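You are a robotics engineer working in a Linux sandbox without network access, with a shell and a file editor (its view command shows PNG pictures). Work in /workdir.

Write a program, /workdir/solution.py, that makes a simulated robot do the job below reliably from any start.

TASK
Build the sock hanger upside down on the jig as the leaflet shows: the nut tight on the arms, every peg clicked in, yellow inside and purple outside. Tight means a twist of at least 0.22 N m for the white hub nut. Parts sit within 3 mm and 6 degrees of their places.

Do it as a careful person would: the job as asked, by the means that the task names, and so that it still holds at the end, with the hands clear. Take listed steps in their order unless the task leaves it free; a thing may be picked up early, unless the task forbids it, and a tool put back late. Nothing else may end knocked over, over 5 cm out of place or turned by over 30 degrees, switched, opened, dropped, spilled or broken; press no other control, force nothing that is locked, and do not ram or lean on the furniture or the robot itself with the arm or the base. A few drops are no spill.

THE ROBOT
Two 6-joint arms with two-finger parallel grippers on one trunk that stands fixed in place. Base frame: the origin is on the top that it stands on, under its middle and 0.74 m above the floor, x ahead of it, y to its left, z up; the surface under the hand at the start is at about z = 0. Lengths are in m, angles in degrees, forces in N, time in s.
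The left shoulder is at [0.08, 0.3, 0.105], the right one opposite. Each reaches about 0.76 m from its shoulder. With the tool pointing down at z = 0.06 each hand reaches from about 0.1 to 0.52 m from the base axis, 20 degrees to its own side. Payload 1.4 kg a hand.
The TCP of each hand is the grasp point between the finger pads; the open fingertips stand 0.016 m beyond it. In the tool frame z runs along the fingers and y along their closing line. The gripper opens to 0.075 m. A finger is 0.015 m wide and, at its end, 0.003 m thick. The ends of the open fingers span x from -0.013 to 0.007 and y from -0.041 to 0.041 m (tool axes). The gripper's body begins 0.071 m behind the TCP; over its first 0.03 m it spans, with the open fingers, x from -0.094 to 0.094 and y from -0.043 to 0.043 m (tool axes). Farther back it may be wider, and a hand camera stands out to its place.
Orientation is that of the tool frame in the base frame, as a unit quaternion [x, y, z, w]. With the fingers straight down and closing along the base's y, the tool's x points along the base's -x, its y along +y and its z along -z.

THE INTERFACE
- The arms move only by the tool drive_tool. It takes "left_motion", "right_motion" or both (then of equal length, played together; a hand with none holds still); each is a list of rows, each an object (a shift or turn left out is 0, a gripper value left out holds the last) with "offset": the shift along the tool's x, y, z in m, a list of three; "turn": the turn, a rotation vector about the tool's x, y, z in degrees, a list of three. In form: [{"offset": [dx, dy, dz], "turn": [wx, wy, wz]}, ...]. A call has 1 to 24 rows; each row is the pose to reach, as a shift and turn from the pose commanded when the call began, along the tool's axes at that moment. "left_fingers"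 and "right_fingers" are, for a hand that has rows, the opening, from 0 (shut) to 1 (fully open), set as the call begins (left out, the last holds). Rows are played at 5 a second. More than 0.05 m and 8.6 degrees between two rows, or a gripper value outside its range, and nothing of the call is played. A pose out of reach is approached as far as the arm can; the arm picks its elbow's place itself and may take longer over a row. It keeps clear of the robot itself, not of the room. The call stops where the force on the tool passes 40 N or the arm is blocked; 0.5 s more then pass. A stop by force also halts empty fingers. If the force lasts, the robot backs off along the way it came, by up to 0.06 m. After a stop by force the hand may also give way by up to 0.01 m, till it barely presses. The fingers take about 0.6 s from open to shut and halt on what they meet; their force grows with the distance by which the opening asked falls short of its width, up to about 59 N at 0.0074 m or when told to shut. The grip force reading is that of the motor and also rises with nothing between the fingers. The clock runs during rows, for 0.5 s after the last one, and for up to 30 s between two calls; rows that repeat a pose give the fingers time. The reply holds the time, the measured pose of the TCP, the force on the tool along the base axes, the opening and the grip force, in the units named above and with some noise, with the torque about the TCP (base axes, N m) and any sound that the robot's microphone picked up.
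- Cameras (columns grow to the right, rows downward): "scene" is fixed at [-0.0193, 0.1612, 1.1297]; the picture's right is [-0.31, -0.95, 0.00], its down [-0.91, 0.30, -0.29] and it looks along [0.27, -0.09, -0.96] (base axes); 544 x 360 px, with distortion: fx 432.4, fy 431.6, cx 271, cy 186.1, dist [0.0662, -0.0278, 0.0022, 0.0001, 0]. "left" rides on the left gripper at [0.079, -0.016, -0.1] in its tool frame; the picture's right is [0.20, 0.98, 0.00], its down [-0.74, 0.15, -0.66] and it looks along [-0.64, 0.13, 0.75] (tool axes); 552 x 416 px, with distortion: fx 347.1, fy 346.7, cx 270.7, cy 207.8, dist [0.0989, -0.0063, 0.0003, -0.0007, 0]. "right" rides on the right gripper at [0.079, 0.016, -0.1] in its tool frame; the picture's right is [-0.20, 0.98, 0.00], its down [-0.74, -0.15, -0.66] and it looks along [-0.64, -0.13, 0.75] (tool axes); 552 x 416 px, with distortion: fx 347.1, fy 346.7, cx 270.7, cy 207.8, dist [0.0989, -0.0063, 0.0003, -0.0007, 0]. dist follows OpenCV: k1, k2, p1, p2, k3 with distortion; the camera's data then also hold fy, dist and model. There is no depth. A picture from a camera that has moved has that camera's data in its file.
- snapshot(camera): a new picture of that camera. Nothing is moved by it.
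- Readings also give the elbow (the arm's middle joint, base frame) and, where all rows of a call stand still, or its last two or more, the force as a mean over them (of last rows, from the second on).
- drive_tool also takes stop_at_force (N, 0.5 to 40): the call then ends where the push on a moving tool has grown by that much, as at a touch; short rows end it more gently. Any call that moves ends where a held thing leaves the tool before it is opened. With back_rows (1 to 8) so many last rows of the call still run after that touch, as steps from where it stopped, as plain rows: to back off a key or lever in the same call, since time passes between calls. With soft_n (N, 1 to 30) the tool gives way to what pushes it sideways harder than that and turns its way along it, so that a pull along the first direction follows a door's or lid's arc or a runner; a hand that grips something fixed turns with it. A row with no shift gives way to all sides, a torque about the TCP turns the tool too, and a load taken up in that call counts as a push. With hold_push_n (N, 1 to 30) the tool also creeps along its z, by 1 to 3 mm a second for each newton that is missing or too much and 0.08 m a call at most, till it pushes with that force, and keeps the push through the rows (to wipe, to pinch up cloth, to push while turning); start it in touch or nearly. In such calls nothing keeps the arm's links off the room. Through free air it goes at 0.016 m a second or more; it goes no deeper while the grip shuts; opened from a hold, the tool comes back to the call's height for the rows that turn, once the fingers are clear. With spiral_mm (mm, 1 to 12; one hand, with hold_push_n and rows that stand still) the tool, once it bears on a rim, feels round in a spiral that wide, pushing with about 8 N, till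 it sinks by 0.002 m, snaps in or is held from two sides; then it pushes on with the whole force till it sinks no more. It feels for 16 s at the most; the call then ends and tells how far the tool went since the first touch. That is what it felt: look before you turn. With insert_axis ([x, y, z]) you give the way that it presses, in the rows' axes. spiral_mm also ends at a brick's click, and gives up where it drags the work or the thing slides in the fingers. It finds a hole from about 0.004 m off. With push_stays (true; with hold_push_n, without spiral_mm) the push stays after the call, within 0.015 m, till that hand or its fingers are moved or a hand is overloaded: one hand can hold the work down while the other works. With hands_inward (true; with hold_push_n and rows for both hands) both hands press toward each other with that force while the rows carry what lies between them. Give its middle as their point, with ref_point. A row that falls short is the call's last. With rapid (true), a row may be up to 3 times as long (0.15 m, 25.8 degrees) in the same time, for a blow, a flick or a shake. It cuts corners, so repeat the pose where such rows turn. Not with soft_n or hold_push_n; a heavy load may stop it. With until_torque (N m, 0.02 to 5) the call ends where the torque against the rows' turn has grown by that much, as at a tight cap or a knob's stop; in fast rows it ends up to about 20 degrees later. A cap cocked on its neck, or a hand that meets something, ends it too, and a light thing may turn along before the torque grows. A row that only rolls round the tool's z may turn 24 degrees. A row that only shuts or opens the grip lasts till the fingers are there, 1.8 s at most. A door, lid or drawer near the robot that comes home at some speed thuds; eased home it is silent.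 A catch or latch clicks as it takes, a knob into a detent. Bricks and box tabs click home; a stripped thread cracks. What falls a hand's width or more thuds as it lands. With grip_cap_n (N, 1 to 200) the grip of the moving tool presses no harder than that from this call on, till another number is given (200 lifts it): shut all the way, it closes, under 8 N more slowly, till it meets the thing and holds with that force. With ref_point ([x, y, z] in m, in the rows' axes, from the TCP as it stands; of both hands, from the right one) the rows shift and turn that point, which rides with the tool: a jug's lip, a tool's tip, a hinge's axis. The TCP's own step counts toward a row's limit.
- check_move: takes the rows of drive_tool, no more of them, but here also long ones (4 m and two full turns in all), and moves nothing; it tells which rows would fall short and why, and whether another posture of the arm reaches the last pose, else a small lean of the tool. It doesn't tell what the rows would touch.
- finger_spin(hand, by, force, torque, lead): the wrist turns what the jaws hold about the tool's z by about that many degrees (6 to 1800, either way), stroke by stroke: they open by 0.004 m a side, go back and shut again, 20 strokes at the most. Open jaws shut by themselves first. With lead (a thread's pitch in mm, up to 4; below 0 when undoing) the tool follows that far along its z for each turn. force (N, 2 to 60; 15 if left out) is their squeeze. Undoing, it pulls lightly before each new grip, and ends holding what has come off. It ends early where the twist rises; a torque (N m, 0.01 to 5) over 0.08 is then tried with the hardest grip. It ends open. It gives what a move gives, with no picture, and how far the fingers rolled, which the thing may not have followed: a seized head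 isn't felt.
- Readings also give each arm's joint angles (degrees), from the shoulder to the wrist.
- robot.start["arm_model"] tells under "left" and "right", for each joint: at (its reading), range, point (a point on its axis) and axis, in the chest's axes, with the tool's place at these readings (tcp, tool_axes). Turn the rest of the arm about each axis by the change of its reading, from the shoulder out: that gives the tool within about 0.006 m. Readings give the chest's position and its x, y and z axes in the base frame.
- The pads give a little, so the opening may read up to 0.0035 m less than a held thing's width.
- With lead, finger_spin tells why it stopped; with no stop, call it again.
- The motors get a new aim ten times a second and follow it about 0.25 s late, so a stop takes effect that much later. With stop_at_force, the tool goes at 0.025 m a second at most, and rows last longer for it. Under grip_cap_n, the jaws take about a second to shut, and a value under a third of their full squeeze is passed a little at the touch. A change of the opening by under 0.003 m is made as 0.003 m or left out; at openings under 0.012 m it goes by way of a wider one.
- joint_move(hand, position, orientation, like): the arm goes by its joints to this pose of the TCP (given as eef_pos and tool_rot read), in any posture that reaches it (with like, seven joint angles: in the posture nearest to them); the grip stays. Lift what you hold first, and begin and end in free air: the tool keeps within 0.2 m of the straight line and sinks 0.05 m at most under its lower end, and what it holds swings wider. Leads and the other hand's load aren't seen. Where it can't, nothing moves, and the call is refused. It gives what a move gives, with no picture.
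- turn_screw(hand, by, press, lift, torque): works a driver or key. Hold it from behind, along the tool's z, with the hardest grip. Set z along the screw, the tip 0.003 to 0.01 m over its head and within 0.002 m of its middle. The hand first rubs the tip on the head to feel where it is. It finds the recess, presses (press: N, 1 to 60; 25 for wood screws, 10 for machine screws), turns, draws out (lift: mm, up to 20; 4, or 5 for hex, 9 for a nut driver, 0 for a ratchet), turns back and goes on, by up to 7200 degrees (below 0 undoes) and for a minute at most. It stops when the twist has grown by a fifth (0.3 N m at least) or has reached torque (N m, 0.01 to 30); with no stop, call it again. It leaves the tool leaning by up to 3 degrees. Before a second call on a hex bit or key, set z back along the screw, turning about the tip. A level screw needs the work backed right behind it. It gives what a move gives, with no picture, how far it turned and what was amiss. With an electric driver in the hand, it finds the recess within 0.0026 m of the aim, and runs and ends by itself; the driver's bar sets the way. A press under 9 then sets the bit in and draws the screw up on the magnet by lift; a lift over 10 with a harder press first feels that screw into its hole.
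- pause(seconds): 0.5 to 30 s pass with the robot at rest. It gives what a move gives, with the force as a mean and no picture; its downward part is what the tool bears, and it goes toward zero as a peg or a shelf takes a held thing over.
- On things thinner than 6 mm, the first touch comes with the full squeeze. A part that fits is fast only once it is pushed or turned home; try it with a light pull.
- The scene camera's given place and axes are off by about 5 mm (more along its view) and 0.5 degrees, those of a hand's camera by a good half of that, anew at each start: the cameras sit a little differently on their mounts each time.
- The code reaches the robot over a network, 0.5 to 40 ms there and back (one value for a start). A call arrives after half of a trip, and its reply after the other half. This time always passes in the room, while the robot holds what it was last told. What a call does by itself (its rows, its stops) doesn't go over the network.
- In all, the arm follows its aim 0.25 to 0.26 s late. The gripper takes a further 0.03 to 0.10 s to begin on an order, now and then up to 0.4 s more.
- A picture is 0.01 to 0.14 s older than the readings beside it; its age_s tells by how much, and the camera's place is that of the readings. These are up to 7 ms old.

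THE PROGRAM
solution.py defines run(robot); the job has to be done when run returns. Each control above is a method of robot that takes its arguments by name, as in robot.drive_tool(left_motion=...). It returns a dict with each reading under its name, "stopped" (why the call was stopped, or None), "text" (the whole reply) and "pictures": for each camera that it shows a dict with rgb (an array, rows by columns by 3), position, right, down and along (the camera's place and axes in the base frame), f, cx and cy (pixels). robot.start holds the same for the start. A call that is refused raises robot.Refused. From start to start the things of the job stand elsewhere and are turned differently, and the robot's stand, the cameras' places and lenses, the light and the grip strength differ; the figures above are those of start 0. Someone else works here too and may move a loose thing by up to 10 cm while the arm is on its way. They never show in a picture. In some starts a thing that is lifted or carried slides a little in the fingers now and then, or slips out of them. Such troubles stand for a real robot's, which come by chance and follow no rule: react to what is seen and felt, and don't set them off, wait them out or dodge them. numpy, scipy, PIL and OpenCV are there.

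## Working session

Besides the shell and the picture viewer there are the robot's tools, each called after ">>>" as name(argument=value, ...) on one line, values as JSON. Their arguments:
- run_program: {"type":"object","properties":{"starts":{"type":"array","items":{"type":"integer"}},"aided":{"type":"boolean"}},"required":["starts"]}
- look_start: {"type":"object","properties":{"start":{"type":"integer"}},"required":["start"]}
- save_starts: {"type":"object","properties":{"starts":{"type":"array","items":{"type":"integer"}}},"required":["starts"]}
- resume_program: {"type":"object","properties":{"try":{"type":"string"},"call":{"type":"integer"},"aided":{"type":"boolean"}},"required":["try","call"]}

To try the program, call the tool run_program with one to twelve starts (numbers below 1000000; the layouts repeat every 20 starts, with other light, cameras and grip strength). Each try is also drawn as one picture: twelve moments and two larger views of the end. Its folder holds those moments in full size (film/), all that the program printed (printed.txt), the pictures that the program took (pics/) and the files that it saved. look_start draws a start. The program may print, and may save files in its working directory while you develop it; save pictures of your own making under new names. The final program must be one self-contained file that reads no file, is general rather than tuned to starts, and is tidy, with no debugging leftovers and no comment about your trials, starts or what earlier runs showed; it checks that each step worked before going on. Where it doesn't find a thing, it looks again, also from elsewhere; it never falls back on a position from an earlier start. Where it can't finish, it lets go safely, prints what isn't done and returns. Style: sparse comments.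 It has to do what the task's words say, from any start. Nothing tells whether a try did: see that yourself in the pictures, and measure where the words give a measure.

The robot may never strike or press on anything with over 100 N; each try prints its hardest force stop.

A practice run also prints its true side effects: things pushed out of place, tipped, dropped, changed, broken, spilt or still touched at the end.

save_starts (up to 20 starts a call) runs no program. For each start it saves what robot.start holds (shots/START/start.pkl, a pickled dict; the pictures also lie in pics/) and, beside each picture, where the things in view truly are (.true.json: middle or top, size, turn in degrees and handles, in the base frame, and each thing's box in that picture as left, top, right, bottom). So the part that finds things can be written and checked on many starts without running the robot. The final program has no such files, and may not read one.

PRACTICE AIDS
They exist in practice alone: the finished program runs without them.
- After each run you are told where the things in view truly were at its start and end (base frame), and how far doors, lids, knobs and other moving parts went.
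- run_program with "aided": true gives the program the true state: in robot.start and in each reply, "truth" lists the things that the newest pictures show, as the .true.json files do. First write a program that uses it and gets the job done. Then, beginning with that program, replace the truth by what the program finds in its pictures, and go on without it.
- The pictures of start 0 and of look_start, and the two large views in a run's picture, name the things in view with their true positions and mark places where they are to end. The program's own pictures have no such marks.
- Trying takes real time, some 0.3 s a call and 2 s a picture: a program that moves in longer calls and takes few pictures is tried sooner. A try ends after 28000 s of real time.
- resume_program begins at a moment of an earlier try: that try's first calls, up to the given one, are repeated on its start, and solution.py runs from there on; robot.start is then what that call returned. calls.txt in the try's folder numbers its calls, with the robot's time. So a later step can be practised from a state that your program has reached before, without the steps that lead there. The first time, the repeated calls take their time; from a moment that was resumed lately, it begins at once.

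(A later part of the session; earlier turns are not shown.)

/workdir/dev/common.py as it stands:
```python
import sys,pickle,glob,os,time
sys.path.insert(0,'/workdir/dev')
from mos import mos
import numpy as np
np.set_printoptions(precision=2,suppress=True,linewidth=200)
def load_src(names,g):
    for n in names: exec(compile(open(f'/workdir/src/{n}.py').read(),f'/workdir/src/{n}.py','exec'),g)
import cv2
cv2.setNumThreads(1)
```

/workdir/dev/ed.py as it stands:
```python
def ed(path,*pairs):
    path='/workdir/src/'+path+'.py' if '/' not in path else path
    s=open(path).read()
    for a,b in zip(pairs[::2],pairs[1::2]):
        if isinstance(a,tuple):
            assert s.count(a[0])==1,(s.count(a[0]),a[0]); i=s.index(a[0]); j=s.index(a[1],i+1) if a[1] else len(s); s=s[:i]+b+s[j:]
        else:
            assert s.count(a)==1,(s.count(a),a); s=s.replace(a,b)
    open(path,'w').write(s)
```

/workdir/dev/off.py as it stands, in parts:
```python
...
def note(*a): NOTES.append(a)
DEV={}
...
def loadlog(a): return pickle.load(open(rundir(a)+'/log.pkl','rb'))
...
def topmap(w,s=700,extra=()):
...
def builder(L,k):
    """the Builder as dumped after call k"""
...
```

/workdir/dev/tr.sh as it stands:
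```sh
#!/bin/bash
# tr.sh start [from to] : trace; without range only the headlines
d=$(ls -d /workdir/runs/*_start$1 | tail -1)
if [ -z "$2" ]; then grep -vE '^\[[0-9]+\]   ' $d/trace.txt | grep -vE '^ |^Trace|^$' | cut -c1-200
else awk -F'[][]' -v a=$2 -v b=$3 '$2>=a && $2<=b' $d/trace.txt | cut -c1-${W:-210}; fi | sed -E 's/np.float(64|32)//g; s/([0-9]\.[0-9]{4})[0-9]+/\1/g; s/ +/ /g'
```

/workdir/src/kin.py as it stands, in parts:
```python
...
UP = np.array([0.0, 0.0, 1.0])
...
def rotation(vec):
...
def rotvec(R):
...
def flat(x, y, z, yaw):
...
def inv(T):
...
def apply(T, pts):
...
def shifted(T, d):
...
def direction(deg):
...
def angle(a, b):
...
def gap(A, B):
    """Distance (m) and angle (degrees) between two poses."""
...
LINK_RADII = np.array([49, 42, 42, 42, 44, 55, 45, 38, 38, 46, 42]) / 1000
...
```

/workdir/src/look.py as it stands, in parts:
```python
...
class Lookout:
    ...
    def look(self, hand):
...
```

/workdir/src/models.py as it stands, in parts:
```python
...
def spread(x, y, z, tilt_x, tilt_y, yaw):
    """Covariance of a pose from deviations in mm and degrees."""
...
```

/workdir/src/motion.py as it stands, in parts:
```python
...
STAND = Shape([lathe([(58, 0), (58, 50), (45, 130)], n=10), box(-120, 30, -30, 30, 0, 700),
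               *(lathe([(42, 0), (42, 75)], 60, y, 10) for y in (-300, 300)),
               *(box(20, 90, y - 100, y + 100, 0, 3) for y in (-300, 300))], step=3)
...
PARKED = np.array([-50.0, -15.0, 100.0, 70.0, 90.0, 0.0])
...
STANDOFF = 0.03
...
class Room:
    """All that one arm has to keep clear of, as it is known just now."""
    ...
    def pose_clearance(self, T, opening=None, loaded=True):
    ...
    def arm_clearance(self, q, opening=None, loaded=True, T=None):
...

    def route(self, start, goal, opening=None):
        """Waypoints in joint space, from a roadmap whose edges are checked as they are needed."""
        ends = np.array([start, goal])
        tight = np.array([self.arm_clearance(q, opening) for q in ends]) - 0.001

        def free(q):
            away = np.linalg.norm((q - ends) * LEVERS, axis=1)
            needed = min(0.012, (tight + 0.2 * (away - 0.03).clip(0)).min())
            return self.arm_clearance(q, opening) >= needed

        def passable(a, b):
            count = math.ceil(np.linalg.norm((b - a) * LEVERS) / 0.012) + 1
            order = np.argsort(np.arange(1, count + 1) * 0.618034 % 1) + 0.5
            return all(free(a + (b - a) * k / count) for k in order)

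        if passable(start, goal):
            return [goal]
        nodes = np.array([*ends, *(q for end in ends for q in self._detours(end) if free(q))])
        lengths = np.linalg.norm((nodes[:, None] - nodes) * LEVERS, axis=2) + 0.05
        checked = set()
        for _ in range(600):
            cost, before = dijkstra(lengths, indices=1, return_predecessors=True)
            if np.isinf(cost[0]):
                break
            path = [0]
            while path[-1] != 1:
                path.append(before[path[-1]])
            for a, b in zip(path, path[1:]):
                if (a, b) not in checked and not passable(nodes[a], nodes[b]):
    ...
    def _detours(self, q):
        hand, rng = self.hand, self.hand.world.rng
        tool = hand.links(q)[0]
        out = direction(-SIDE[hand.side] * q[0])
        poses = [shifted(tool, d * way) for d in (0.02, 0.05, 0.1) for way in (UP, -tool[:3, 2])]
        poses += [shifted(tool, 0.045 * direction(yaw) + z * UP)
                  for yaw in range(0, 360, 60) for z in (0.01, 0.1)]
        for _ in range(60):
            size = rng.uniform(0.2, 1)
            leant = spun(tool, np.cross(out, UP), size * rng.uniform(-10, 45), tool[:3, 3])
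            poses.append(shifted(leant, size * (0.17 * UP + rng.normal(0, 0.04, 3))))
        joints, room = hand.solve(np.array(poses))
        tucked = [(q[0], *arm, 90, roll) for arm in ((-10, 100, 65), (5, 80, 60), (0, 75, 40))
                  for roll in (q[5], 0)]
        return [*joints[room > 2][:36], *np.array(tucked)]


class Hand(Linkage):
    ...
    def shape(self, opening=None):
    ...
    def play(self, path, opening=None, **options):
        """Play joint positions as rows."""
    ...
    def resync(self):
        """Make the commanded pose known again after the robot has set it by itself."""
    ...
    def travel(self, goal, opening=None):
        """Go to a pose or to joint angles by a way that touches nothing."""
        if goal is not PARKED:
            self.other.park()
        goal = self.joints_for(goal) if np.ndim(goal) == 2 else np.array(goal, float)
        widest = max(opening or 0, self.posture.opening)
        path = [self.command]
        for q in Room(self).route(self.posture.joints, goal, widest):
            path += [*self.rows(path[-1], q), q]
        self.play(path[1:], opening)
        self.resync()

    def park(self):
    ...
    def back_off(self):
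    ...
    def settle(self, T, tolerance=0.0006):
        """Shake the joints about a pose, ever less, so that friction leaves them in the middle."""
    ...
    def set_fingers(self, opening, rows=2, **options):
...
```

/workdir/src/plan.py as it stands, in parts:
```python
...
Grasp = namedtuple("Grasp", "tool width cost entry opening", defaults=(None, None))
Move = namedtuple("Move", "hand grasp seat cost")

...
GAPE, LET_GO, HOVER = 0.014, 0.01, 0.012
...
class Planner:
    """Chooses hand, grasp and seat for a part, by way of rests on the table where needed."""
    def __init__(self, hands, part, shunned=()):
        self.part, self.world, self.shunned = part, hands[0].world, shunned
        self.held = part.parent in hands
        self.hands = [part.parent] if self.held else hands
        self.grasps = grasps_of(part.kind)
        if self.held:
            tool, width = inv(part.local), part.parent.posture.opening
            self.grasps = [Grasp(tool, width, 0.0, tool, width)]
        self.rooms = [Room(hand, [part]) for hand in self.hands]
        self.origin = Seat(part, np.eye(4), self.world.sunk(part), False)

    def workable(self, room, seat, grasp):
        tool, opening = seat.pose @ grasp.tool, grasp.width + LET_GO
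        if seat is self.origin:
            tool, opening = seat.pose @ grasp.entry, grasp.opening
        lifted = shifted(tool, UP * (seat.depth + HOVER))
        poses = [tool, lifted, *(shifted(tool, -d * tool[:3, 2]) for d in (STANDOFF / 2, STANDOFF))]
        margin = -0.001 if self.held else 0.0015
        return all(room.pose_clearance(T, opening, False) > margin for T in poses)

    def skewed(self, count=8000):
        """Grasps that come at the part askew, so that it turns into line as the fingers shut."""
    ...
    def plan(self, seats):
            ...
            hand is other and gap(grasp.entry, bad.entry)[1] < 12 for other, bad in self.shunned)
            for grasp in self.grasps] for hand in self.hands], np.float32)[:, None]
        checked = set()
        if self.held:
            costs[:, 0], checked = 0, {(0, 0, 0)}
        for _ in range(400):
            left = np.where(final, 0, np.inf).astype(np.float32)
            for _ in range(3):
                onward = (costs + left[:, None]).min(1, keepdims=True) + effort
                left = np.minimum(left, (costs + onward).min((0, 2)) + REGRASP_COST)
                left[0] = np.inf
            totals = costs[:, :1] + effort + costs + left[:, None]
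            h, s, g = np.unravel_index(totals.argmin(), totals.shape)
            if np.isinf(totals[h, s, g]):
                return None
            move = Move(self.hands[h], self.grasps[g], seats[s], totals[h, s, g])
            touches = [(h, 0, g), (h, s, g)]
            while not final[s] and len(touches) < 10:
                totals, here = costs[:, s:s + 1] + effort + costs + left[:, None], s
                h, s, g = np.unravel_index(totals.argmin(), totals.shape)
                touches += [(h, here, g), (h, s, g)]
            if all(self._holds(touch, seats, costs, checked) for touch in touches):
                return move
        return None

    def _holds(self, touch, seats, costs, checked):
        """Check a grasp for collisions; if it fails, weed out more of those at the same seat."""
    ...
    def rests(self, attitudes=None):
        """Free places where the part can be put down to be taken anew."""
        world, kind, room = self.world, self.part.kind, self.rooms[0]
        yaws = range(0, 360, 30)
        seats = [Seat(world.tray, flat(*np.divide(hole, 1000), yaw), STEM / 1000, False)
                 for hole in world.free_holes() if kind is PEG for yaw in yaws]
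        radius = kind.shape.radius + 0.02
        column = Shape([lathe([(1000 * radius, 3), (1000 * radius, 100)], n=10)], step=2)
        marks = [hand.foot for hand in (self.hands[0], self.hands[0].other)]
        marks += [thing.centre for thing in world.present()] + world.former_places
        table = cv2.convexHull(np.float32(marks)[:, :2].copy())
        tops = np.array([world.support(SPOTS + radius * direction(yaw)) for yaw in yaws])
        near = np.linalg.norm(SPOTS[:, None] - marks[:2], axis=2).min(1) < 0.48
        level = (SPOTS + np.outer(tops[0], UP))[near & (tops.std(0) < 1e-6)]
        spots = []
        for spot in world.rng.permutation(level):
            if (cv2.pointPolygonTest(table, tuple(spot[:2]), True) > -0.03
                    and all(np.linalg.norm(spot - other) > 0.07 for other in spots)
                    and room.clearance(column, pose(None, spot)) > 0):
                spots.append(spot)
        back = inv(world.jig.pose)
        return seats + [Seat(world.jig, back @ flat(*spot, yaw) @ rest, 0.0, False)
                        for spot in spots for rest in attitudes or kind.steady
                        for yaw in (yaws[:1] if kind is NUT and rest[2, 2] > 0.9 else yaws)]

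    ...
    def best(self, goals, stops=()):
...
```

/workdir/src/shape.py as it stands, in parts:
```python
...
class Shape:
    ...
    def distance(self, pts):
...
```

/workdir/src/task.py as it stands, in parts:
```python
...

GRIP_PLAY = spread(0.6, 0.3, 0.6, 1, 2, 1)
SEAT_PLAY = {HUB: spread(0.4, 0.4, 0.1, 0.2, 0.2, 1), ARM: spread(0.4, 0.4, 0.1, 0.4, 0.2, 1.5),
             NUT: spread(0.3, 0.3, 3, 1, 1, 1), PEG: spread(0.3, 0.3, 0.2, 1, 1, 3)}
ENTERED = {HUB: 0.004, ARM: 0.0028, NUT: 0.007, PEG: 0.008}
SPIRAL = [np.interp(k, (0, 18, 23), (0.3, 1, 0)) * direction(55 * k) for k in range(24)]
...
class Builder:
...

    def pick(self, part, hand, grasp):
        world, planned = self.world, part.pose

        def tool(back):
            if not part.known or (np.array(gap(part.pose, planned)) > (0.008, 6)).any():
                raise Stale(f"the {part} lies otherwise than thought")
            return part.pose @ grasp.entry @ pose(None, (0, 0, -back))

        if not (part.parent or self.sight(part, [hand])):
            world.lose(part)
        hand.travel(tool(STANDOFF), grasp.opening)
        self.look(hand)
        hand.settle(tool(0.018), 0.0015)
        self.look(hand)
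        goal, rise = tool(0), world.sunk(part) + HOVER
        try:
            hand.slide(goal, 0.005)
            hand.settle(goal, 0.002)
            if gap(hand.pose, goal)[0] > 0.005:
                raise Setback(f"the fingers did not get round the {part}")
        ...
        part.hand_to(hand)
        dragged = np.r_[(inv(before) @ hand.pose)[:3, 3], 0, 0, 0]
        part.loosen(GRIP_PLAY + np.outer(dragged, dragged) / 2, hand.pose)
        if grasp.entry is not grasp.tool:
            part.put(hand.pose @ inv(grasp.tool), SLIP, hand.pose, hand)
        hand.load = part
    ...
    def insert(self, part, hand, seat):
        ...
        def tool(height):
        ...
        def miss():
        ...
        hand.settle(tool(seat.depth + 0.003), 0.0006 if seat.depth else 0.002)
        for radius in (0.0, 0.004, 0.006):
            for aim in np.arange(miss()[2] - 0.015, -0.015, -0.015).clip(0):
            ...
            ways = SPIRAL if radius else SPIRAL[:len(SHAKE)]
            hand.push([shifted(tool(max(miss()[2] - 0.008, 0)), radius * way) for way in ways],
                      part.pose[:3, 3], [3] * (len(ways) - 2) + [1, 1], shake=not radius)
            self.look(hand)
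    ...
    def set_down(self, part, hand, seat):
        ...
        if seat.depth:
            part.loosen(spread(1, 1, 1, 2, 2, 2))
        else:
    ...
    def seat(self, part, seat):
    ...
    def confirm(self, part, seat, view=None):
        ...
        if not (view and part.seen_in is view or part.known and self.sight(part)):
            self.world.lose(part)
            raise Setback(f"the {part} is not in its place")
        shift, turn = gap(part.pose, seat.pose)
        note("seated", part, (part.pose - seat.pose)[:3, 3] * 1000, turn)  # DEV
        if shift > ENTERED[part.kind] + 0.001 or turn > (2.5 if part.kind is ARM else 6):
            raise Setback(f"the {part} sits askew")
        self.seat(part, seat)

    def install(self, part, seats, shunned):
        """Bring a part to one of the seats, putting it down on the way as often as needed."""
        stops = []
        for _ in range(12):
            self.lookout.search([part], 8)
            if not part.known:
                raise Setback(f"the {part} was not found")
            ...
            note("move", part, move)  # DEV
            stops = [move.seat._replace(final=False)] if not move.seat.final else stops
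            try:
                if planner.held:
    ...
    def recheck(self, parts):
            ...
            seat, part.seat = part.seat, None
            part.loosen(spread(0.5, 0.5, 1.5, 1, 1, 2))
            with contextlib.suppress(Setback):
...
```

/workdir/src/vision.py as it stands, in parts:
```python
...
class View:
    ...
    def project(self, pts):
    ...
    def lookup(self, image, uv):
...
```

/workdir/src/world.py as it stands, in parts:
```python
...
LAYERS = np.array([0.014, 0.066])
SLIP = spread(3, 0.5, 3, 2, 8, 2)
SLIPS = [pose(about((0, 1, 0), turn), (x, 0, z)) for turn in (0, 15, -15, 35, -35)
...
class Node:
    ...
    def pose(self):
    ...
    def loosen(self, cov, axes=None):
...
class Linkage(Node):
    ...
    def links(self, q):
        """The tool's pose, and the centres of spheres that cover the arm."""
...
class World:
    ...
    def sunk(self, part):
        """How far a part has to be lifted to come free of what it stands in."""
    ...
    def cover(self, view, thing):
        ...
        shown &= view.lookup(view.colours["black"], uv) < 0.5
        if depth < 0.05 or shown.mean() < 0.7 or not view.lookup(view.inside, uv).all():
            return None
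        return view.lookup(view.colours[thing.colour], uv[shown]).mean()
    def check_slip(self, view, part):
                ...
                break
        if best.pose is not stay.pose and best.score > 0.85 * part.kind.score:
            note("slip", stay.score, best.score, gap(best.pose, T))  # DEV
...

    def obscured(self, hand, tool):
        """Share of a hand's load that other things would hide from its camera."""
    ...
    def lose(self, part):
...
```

```bash
cd /workdir/dev; ./tr.sh 0 | awk -F'[][]' '$2>=126 && $2<=172 || $2>=205' | cut -c1-150 | uniq | head -24;  ./tr.sh 5 | awk -F'[][]' '$2>=188' | grep -E 'PICK|SETB|gone' | cut -c1-150 | uniq| head -12; ./tr.sh 5 186 188 | cut -c1-150; python3 sv.py 0 143 151 199 206-209 @5 156 159 187 c=4
```

```text
[129] seated arm [ 0.05 -0.08 -0.69] 1.579
[129] PICK arm [0.3 0.3 0.01] left cost 1.231 w 0.014 at [40. 0. 13.85] lean 10 10 to [0.34 0.02 0.07] tilt 0 0 True cpu 32
[139] gripped arm 0.013 0.014 ((0.0015), 0.2051)
[141] PUT arm [0.3 0.3 0.02] left cost 0.8363 w 0.013 at [38.52 -0.5 14.24] lean 10 9 to [0.34 0.02 0.07] tilt 2 0 True cpu 33
[143] slip 0.663 0.8278 ((0.0003), 3.4310)
[151] down 0 [0.19 0.36 5.35]
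[154] down 0.004 [0.37 0.42 5.33]
[157] down 0.006 [0.5 0.29 5.31]
[158] SETBACK the arm does not go in ['install', 'set_down']
[158] PUT arm [ 0.34 -0.03 0.1 ] left cost 2.741 w 0.013 at [37.38 -0.62 16.17] lean 14 13 to [0.36 0.04 0.07] tilt 1 0 True cpu 35
[166] down 0 [ 1.38 -0.4 -1.38]
[169] seated arm [ 1.26 0.02 -1.01] 1.303
[169] PICK arm [0.32 0.48 0.01] left cost 1.284 w 0.014 at [40. 0. 13.85] lean 10 10 to [0.34 0.02 0.07] tilt 0 0 True cpu 36
[205] SETBACK the grip on the arm failed ['install', 'pick']
[205] PICK arm [0.1 0.11 0.01] left cost 3.88 w 0.014 at [56. 0. 13.85] lean 10 10 to [0.34 0.07 0.07] tilt 0 0 True cpu 40
[214] stale the arm lies otherwise than thought
[214] search arm [0.33 0.46 0.01]
[216] search arm [0.1 0.1 0.01]
[218] PICK arm [0.2 0.08 0.01] left cost 2.951 w 0.014 at [40. 0. 12.77] lean 10 10 to [0.34 0.07 0.07] tilt 0 0 True cpu 43
[229] gripped arm 0.0132 0.014 ((0.0009), 0.1817)
[231] PUT arm [0.2 0.08 0.02] left cost 1.887 w 0.0132 at [40.62 0.29 12.08] lean 10 10 to [0.34 0.07 0.07] tilt 0 0 True cpu 45
[231] SETBACK no clear way ['install', 'set_down', 'hover', 'travel', 'route']
[231] PUT arm [0.2 0.08 0.02] left cost 3.273 w 0.0132 at [40.62 0.29 12.08] lean 10 10 to [0.32 0.04 0.07] tilt 0 0 True cpu 45
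[231] SETBACK no clear way ['install', 'set_down', 'hover', 'travel', 'route']
[188] SETBACK left hand out of reach, approached as far as the arm can ['install', 'pick', 'settle', 'play']
[188] PICK arm [0.1 0.43 0.01] left cost 2.701 w 0.014 at [56. 0. 14.95] lean 20 21 to [0.31 0.11 0.07] tilt 0 1 True cpu 54
[198] SETBACK left hand out of reach, approached as far as the arm can ['install', 'pick', 'slide', 'trace', 'play']
[198] PICK arm [0.39 0.46 0.01] left cost 1.831 w 0.014 at [56. 0. 12.4] lean 0 1 to [0.29 0.12 0.07] tilt 0 1 True cpu 55
[225] PICK arm [0.26 0.4 0.01] left cost 1.775 w 0.014 at [40. 0. 12.4] lean 0 1 to [0.27 0.09 0.07] tilt 0 1 True cpu 56
[227] gone arm 0.0
[230] PICK arm [0.28 0.48 0.01] left cost 1.777 w 0.014 at [40. 0. 12.4] lean 0 1 to [0.27 0.09 0.07] tilt 0 1 True cpu 58
[258] SETBACK the arm can't be reached ['install']
[258] PICK arm [0.49 0.42 0.01] left cost 1.563 w 0.014 at [56. 0. 13.85] lean 10 10 to [0.27 0.11 0.07] tilt 0 1 True cpu 66
[281] PICK arm [0.1 0.43 0.01] left cost 3.036 w 0.014 at [40. 0. 12.77] lean 10 11 to [0.31 0.11 0.07] tilt 0 1 True cpu 69
[308] SETBACK the arm can't be reached ['install']
[186] l 338.5 tcp [121.07 426.67 48.4 ] lag [-1.39 -1.53 0.09] F [1.6, -1.7, -1.4] M [0.06, 0.08, 0.02] w 0.0281 0 
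[187] look arm 80 s100 r4 x9 +0pegs
[188] l 339.4 tcp [120.2 425.51 42.04] lag [-0.37 -0.22 -5.71] F [-0.5, 0.4, 1.3] M [-0.04, 0.01, -0.03] w 0.0281 0 left hand out of reach, approached
[188] SETBACK left hand out of reach, approached as far as the arm can ['install', 'pick', 'settle', 'play']
[188] PICK arm [0.1 0.43 0.01] left cost 2.701 w 0.014 at [56. 0. 14.95] lean 20 21 to [0.31 0.11 0.07] tilt 0 1 True cpu 54
```

View /workdir/v/a.png

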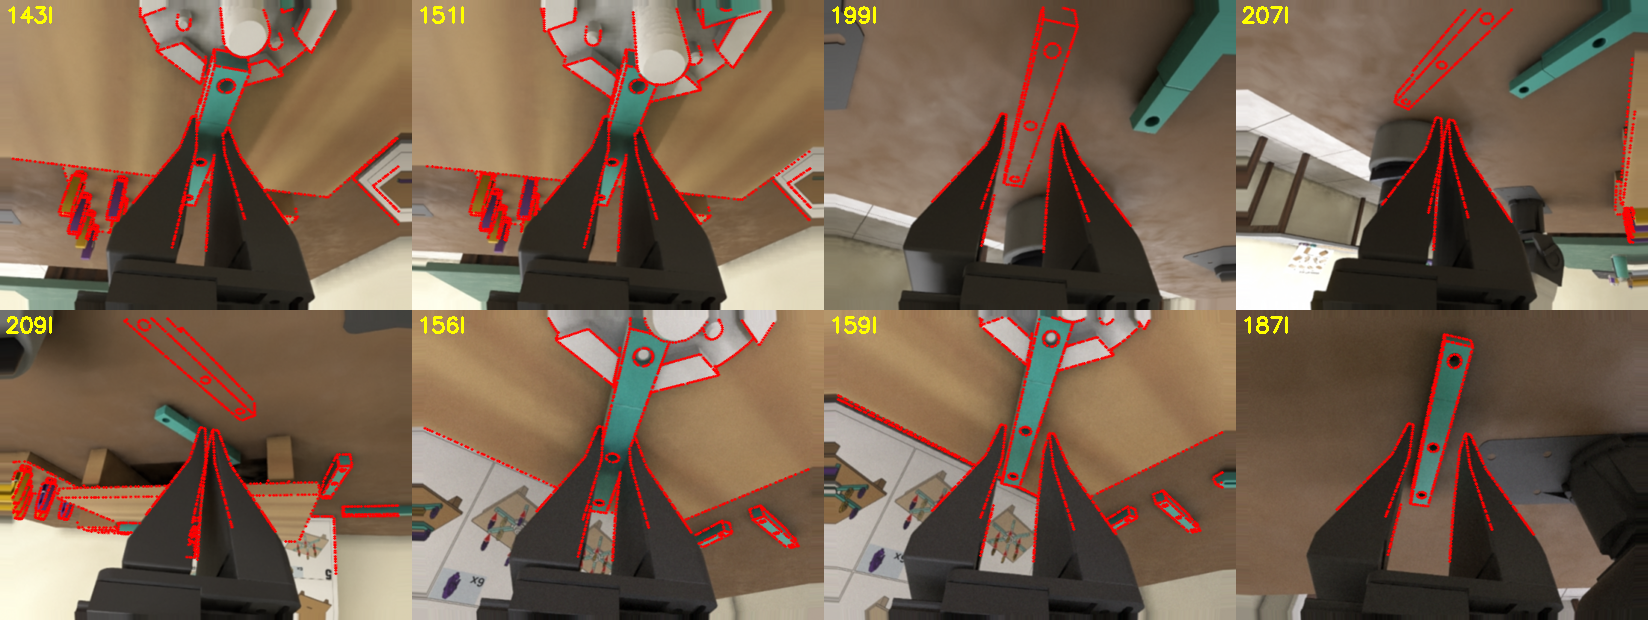

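```bash
cd /workdir/dev; python3 ih.py 0 141 166 | cut -c1-120; W=130 ./tr.sh 5 153 159;  ./tr.sh 5 | awk -F'[][]' '$2>=250 && $2<=258 || $2>=281' | cut -c1-150 | uniq| head -20; grep -h -o "out of reach.*" ../runs/022_start5/trace.txt | head -1 | cut -c50-500
```

```text
141 arm [ 2.59 -1.38 -0.94] size [123.  14.  15.] tilt 1.7
143 arm [ 1.51 -4.3  -2.51] size [123.  14.  15.] tilt 3.5
145 arm [ 1.01 -3.78 -1.83] size [123.  14.  15.] tilt 0.2
151 arm [ 0.87 -3.51 -2.28] size [123.  14.  15.] tilt 0.6
154 arm [ 0.83 -3.45 -2.42] size [123.  14.  15.] tilt 0.6
157 arm [ 1.09 -3.52 -2.14] size [123.  14.  15.] tilt 0.9
160 arm [ 1.34 -2.32 -0.86] size [123.  14.  15.] tilt 0.7
162 arm [ 1.72 -2.26 -0.45] size [123.  14.  15.] tilt 0.3
166 arm [ 1.29 -1.78 -1.21] size [123.  14.  15.] tilt 0.3
[153] l 283.8 tcp [355.88 136.11 99.18] lag [-0.08 0.19 0.99] F [0.1, -0.2, -0.9] M [-0.05, -0.02, 0.04] w 0.0134 59.7 set
[154] l 285.3 tcp [356.17 136.37 89.14] lag [-0.2 0.76 -0.97] F [0.7, -0.2, 0.8] M [-0.01, 0.03, 0.01] w 0.0134 59.9 
[155] l 287.8 tcp [356.91 137.15 88.3 ] lag [-0.34 0.77 -1.93] F [-0.1, 0.1, -0.5] M [0.01, 0.01, 0.03] w 0.0134 59.9 
[156] slip 0.6603 0.7778 ((0.0003), 0.9743)
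[156] look arm* 78 s56 r20 x0|arm 93 s55 r3 x3|arm 91 s100 r2 x0|hub 74 s27 r11 x15 +0pegs
[156] down 0 [ 0.6 0.97 -1.2 ]
[157] l 289 tcp [356.82 137.15 87.75] lag [-0.44 0.67 -1.93] F [-0.66, 0.0, 0.08] M [0.0, -0.02, 0.03] w 0.0234 0 
[158] l 290.9 tcp [352.3 133.44 114.4 ] lag [0.06 0.21 4.57] F [0.6, 0.1, -1.2] M [-0.02, -0.02, 0.02] w 0.0234 0.1 
[159] look arm 79 s88 r18 x4|arm 96 s48 r2 x8|arm 91 s100 r2 x0 +0pegs
[159] seated arm [-0.02 1.83 -1.31] 4.989
[159] SETBACK the arm sits askew ['install', 'set_down', 'confirm']
[159] PICK arm [0.36 0.14 0.08] left cost 3.643 w 0.014 at [40.2 -0. 14.9] lean 10 8 to [0.31 0.09 0.07] tilt 5 0 True cpu 52
[255] down 0 [-0.9 0.46 0.79]
[258] seated arm [-0.86 -0.46 0.48] 0.7486
[258] SETBACK the arm can't be reached ['install']
[258] PICK arm [0.49 0.42 0.01] left cost 1.563 w 0.014 at [56. 0. 13.85] lean 10 10 to [0.27 0.11 0.07] tilt 0 1 True cpu 66
[281] seated arm [-0.43 0.31 0.14] 0.3524
[281] PICK arm [0.1 0.43 0.01] left cost 3.036 w 0.014 at [40. 0. 12.77] lean 10 11 to [0.31 0.11 0.07] tilt 0 1 True cpu 69
[291] gripped arm 0.0131 0.014 ((0.0009), 0.1199)
[293] PUT arm [0.1 0.43 0.02] left cost 1.974 w 0.0131 at [40.54 0.11 11.62] lean 10 10 to [0.31 0.11 0.07] tilt 1 1 True cpu 70
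[295] slip 0.8077 0.8924 ((0.0011), 4.6219)
[295] stale the arm has slid in the fingers
[295] PUT arm [0.36 0.14 0.1 ] left cost 1.844 w 0.0131 at [40.79 0.35 11.86] lean 10 11 to [0.31 0.11 0.07] tilt 5 1 True cpu 70
[305] down 0 [-0.3 0.09 0.35]
[308] seated arm [0.05 1.06 0.52] 1.044
[308] SETBACK the arm can't be reached ['install']
left hand out of reach, approached as far as the arm can': "row 1 (row 1: the arm would meet the robot's body; short by 0.006 m and 0.0 degrees)"}
```

```bash
cd /workdir/dev; W=140 ./tr.sh 0 143 157 | grep -v down; python3 sv.py 0 145 151 157 z=160,0,460,240 c=3
```

```text
[143] slip 0.663 0.8278 ((0.0003), 3.4310)
[143] look arm* 83 s68 r20 x0|hub 65 s34 r7 x14|yel 29 s30 r4 x1|yel 41 s49 r4 x2|yel 56 s94 r3 x3|pur 57 s93 r3 x2|pur 48 s81 r3 x2|yel 2
[144] l 240.6 tcp [339.78 -7.88 103.07] lag [1.52 0.07 2.98] F [1.3, -2.7, 0.7] M [0.03, 0.03, 0.02] w 0.013 58.9 
[145] look arm* 82 s62 r3 x0|hub 63 s36 r6 x14|yel 28 s34 r3 x1|yel 44 s65 r3 x7|yel 52 s88 r3 x3|pur 56 s88 r3 x1|pur 46 s78 r3 x2|yel 31
[146] l 243.6 tcp [339.85 -7.82 104.16] lag [ 0.95 -0.32 -0.02] F [-1.3, 0.5, -1.0] M [-0.06, 0.01, -0.01] w 0.013 58.9 settle [ 0.93 
[147] l 246.3 tcp [339.48 -7.79 103.32] lag [ 1.35 -0.32 0.88] F [-2.6, 3.1, -2.0] M [-0.06, 0.0, -0.06] w 0.013 58.9 settle [ 1.3 -
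[148] l 249.1 tcp [340.96 -7.69 102.55] lag [-0.13 -0.45 1.75] F [3.7, -4.3, 0.8] M [0.0, 0.07, 0.08] w 0.013 59.1 settle [-0.18 -0.4
[149] l 250.6 tcp [340.43 -7.98 97.46] lag [-0.21 -0.33 -5.34] F [3.1, -2.8, 4.5] M [0.18, 0.07, 0.0] w 0.013 59.2 
[150] l 253.1 tcp [340.79 -7.55 97.28] lag [-0.81 -0.59 -8.13] F [-0.6, -0.9, 3.5] M [0.15, 0.06, 0.0] w 0.013 58.9 
[151] look arm* 80 s58 r3 x1|hub 62 s38 r5 x3|yel 29 s36 r3 x0|yel 40 s56 r3 x1|yel 53 s81 r3 x2|pur 58 s80 r3 x2|pur 46 s78 r3 x1|yel 29 
[152] l 254.5 tcp [341.15 -7.51 97.32] lag [ 0.06 0.04 -7.51] F [0.5, -0.4, 4.3] M [0.18, 0.03, 0.01] w 0.013 59.8 
[153] l 259.8 tcp [340.9 -7.62 97.25] lag [-0.69 -0.29 -8.18] F [0.0, -0.3, 1.7] M [0.12, 0.0, -0.01] w 0.013 58.4 
[154] look arm* 79 s58 r3 x1|hub 62 s38 r4 x2|yel 27 s34 r3 x0|yel 40 s56 r3 x1|yel 56 s81 r3 x6|pur 58 s80 r3 x3|pur 48 s78 r3 x1|yel 28 
[155] l 261.2 tcp [340.97 -7.54 97.42] lag [-0.12 0.03 -7.67] F [0.6, 0.7, 2.9] M [0.11, 0.05, -0.01] w 0.013 58.9 
[156] l 266.6 tcp [340.93 -7.7 97.29] lag [-1.13 -0.56 -8.34] F [-2.5, 3.3, 1.4] M [0.1, -0.03, 0.05] w 0.013 58.7 
[157] look arm* 79 s58 r3 x1|hub 63 s38 r4 x1|yel 36 s36 r3 x1|yel 40 s57 r3 x2|yel 52 s80 r3 x6|pur 59 s80 r3 x3|pur 45 s78 r3 x1|yel 37 
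```

View /workdir/v/a.png

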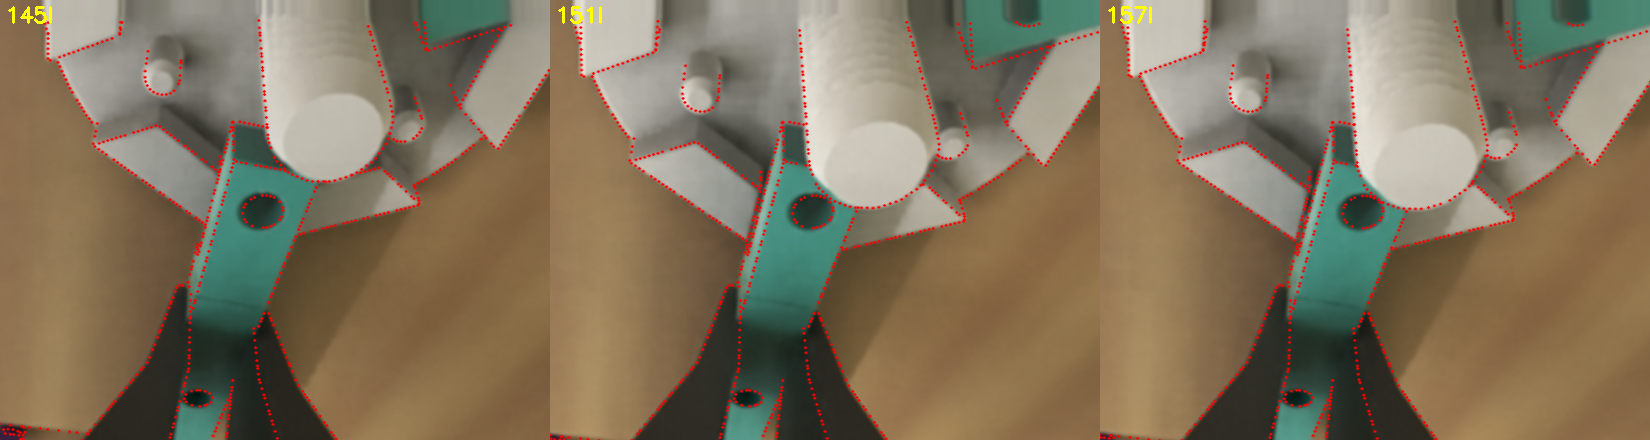

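```bash
cd /workdir/dev; python3 - <<'E'
from ed import ed
ed('world','SLIP = spread(3, 0.5, 3, 2, 8, 2)','SLIP = spread(3, 0.1, 3, 0.3, 8, 0.3)',
('        if best.pose is not stay.pose','    def obscured'),'''        moved = (np.array(gap(best.pose, stay.pose)) > (0.001, 1.5)).any()
        if moved and best.score > 0.85 * part.kind.score:
            note("slip", stay.score, best.score, gap(best.pose, T))  # DEV
            part.local = inv(tool) @ best.pose
            part.loosen(SLIP / 4, tool)

''',
'''        if depth < 0.05 or shown.mean() < 0.7 or not view.lookup(view.inside, uv).all():
''','''        framed = view.lookup(view.inside, view.project(apply(thing.pose, thing.kind.shape.probes)))
        if depth < 0.05 or shown.mean() < 0.6 or framed.mean() < 0.5:
''')
ed('motion',('        widest = max(opening','        path = [self.command]\n        for q in Room'),'''        if opening is not None and abs(opening - self.posture.opening) > 0.002:
            self.free_fingers(opening)
''','Room(self).route(self.posture.joints, goal, widest)','Room(self).route(self.posture.joints, goal)',
'''        self.play(path[1:], opening)
        self.resync()
''','''        self.play(path[1:])
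        self.resync()

    def free_fingers(self, opening):
        """Set the opening, after drawing back as far as it takes to have room for that."""
        room, widths = Room(self), np.linspace(self.posture.opening, opening, 3)[1:]
        for rise in (0.0, 0.03, 0.06, 0.1):
            for T in (self.pose @ flat(0, 0, -rise, 0), shifted(self.pose, rise * UP)):
                if all(room.pose_clearance(T, width) > 0.005 for width in widths):
                    if rise:
                        self.travel(T)
                    return self.set_fingers(opening, 1)
        self.park()
        return self.set_fingers(opening, 1)
''','def route(self, start, goal, opening=None):','def route(self, start, goal):','self.arm_clearance(q, opening) for q in ends','self.arm_clearance(q) for q in ends','self.arm_clearance(q, opening) >= needed','self.arm_clearance(q) >= needed',
'''        poses += [shifted(tool, 0.045 * direction(yaw) + z * UP)
                  for yaw in range(0, 360, 60) for z in (0.01, 0.1)]
''','''        poses += [shifted(tool, (0.04 + yaw % 60 / 700) * direction(yaw) + z * UP)
                  for yaw in range(0, 360, 30) for z in (0.01, 0.1)]
''')
ed('plan','"hand grasp seat cost")','"hand grasp seat cost stops")',
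'''            move = Move(self.hands[h], self.grasps[g], seats[s], totals[h, s, g])
''','''            move = self.hands[h], self.grasps[g], seats[s], totals[h, s, g]
''','''                return move
        return None

    def _holds''','''                return Move(*move, [seats[s] for _, s, _ in touches[2::2]])
        return None

    def _holds''','''        if self.held:
            costs[:, 0], checked = 0, {(0, 0, 0)}
''','''        if self.held:
            costs[:, 0], checked = np.inf, {(0, 0, 0)}
            costs[0, 0, 0] = 0
''','''        self.hands = [part.parent] if self.held else hands
''','''        self.hands = [part.parent, part.parent.other] if self.held else hands
''','''            self.grasps = [Grasp(tool, width, 0.0, tool, width)]
''','''            self.grasps = [Grasp(tool, width, 0.0, tool, width), *self.grasps]
''','''        margin = -0.001 if self.held else 0.0015
''','''        margin = -0.001 if self.held and grasp is self.grasps[0] else 0.0015
''','''                onward = (costs + left[:, None]).min(1, keepdims=True) + effort
''','''                onward = (costs + left[:, None]).min(1, keepdims=True) + anew
''','''costs[:, s:s + 1] + effort + costs''','''costs[:, s:s + 1] + anew + costs''','''        checked = set()
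''','''        checked, anew = set(), effort.copy()
''','''            costs[0, 0, 0] = 0
''','''            costs[0, 0, 0], anew[..., 0] = 0, np.inf
''')
ed('task','''            stops = [move.seat._replace(final=False)] if not move.seat.final else stops
''','''            stops = move.stops
''','''    def pick(self, part, hand, grasp):
        world, planned = self.world, part.pose
''','''    def approach(self, part, hand, grasp):
        """Bring the open fingers up to a part, and return the pose at which they are to shut."""
        planned = part.pose
''','''            world.lose(part)
        hand.travel(tool(STANDOFF), grasp.opening)
        self.look(hand)
        hand.settle(tool(0.018), 0.0015)
        self.look(hand)
        goal, rise = tool(0), world.sunk(part) + HOVER
''','''            self.world.lose(part)
        hand.travel(tool(STANDOFF), grasp.opening)
        try:
            self.look(hand)
            hand.settle(tool(0.018), 0.0015)
            self.look(hand)
            return tool(0)
        except Setback:
            hand.back_off()
            raise

    def pick(self, part, hand, grasp):
        goal, rise = self.approach(part, hand, grasp), self.world.sunk(part) + HOVER
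''','        world.former_places','        self.world.former_places',
'''        dragged = np.r_''','''        slip = part.local @ grasp.tool
        slip = pose(rotation(rotvec(slip[:3, :3]) * (0, 1, 0)), slip[:3, 3] * (1, 0, 1))
        part.local = slip @ inv(grasp.tool)
        dragged = np.r_''','GRIP_PLAY = spread(0.6, 0.3, 0.6, 1, 2, 1)','GRIP_PLAY = spread(0.6, 0.3, 0.6, 0.5, 2, 0.5)',
'inv(grasp.tool), SLIP, hand.pose','inv(grasp.tool), SLIP + 4 * GRIP_PLAY, hand.pose',
'(0.0, 0.004, 0.006)','(0.0, 0.005, 0.008)','miss()[2] - 0.008, 0)','miss()[2] - 0.006, 0)','[3] * (len(ways)','[2 if radius else 3] * (len(ways)',
'part.loosen(spread(1, 1, 1, 2, 2, 2))','part.loosen(RELEASE_PLAY)','part.loosen(spread(0.5, 0.5, 1.5, 1, 1, 2))','part.loosen(RELEASE_PLAY)',
'ENTERED = {','RELEASE_PLAY = spread(0.7, 0.7, 1.2, 0.4, 1.5, 2)\nENTERED = {',
'''        shift, turn = gap(part.pose, seat.pose)
''','''        shift, turn = gap(part.pose, seat.pose)[0], angle(part.pose[:3, 0], seat.pose[:3, 0])
''')
E
cat > p3.py <<'E'
from off import *
import time
L=loadlog('022:5')
for k in (188,198):
    b=builder(L,k); h=b.hands[0]; q=L[k]['q']; tool,links=h.links(q); sh=h.shape(); r=Room(h)
    print(k,q.round(),'own',(np.linalg.norm(apply(inv(tool), links[:4, None]) - sh.probes, axis=2).min(1)- LINK_RADII[:4]).round(3),'stand',STAND.distance(apply(tool,sh.probes)).min())
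b=builder(L,308); w=b.world; p=[a for a in w.arms if not a.seat][0]; print(p.centre); P=Planner(b.hands,p); t=time.time(); print(len(P.skewed()),time.time()-t)
im=topmap(w)
L=loadlog('022:0'); b=builder(L,231); h=b.hands[0]; r=Room(h); print(r.arm_clearance(h.posture.joints))
try: print(len(r.route(h.posture.joints,PARKED)))
except Setback as e: print(e)
cv2.imwrite('../v/a.png',np.hstack([im,topmap(b.world,extra=[(h.shape(),h.pose)])])[100:])
E
python3 p3.py
```

```text
188 [-79. -29. 145.  66.  91.  84.] own [0.02 0.06 0.09 0.12] stand 0.023187274111311152
198 [-55. -25. 138.  77. 110. 109.] own [0.03 0.05 0.07 0.1 ] stand 0.0412673453101928
[0.46 0.23 0.01]
0 2.8147544860839844
0.005786552543227574
no clear way
```

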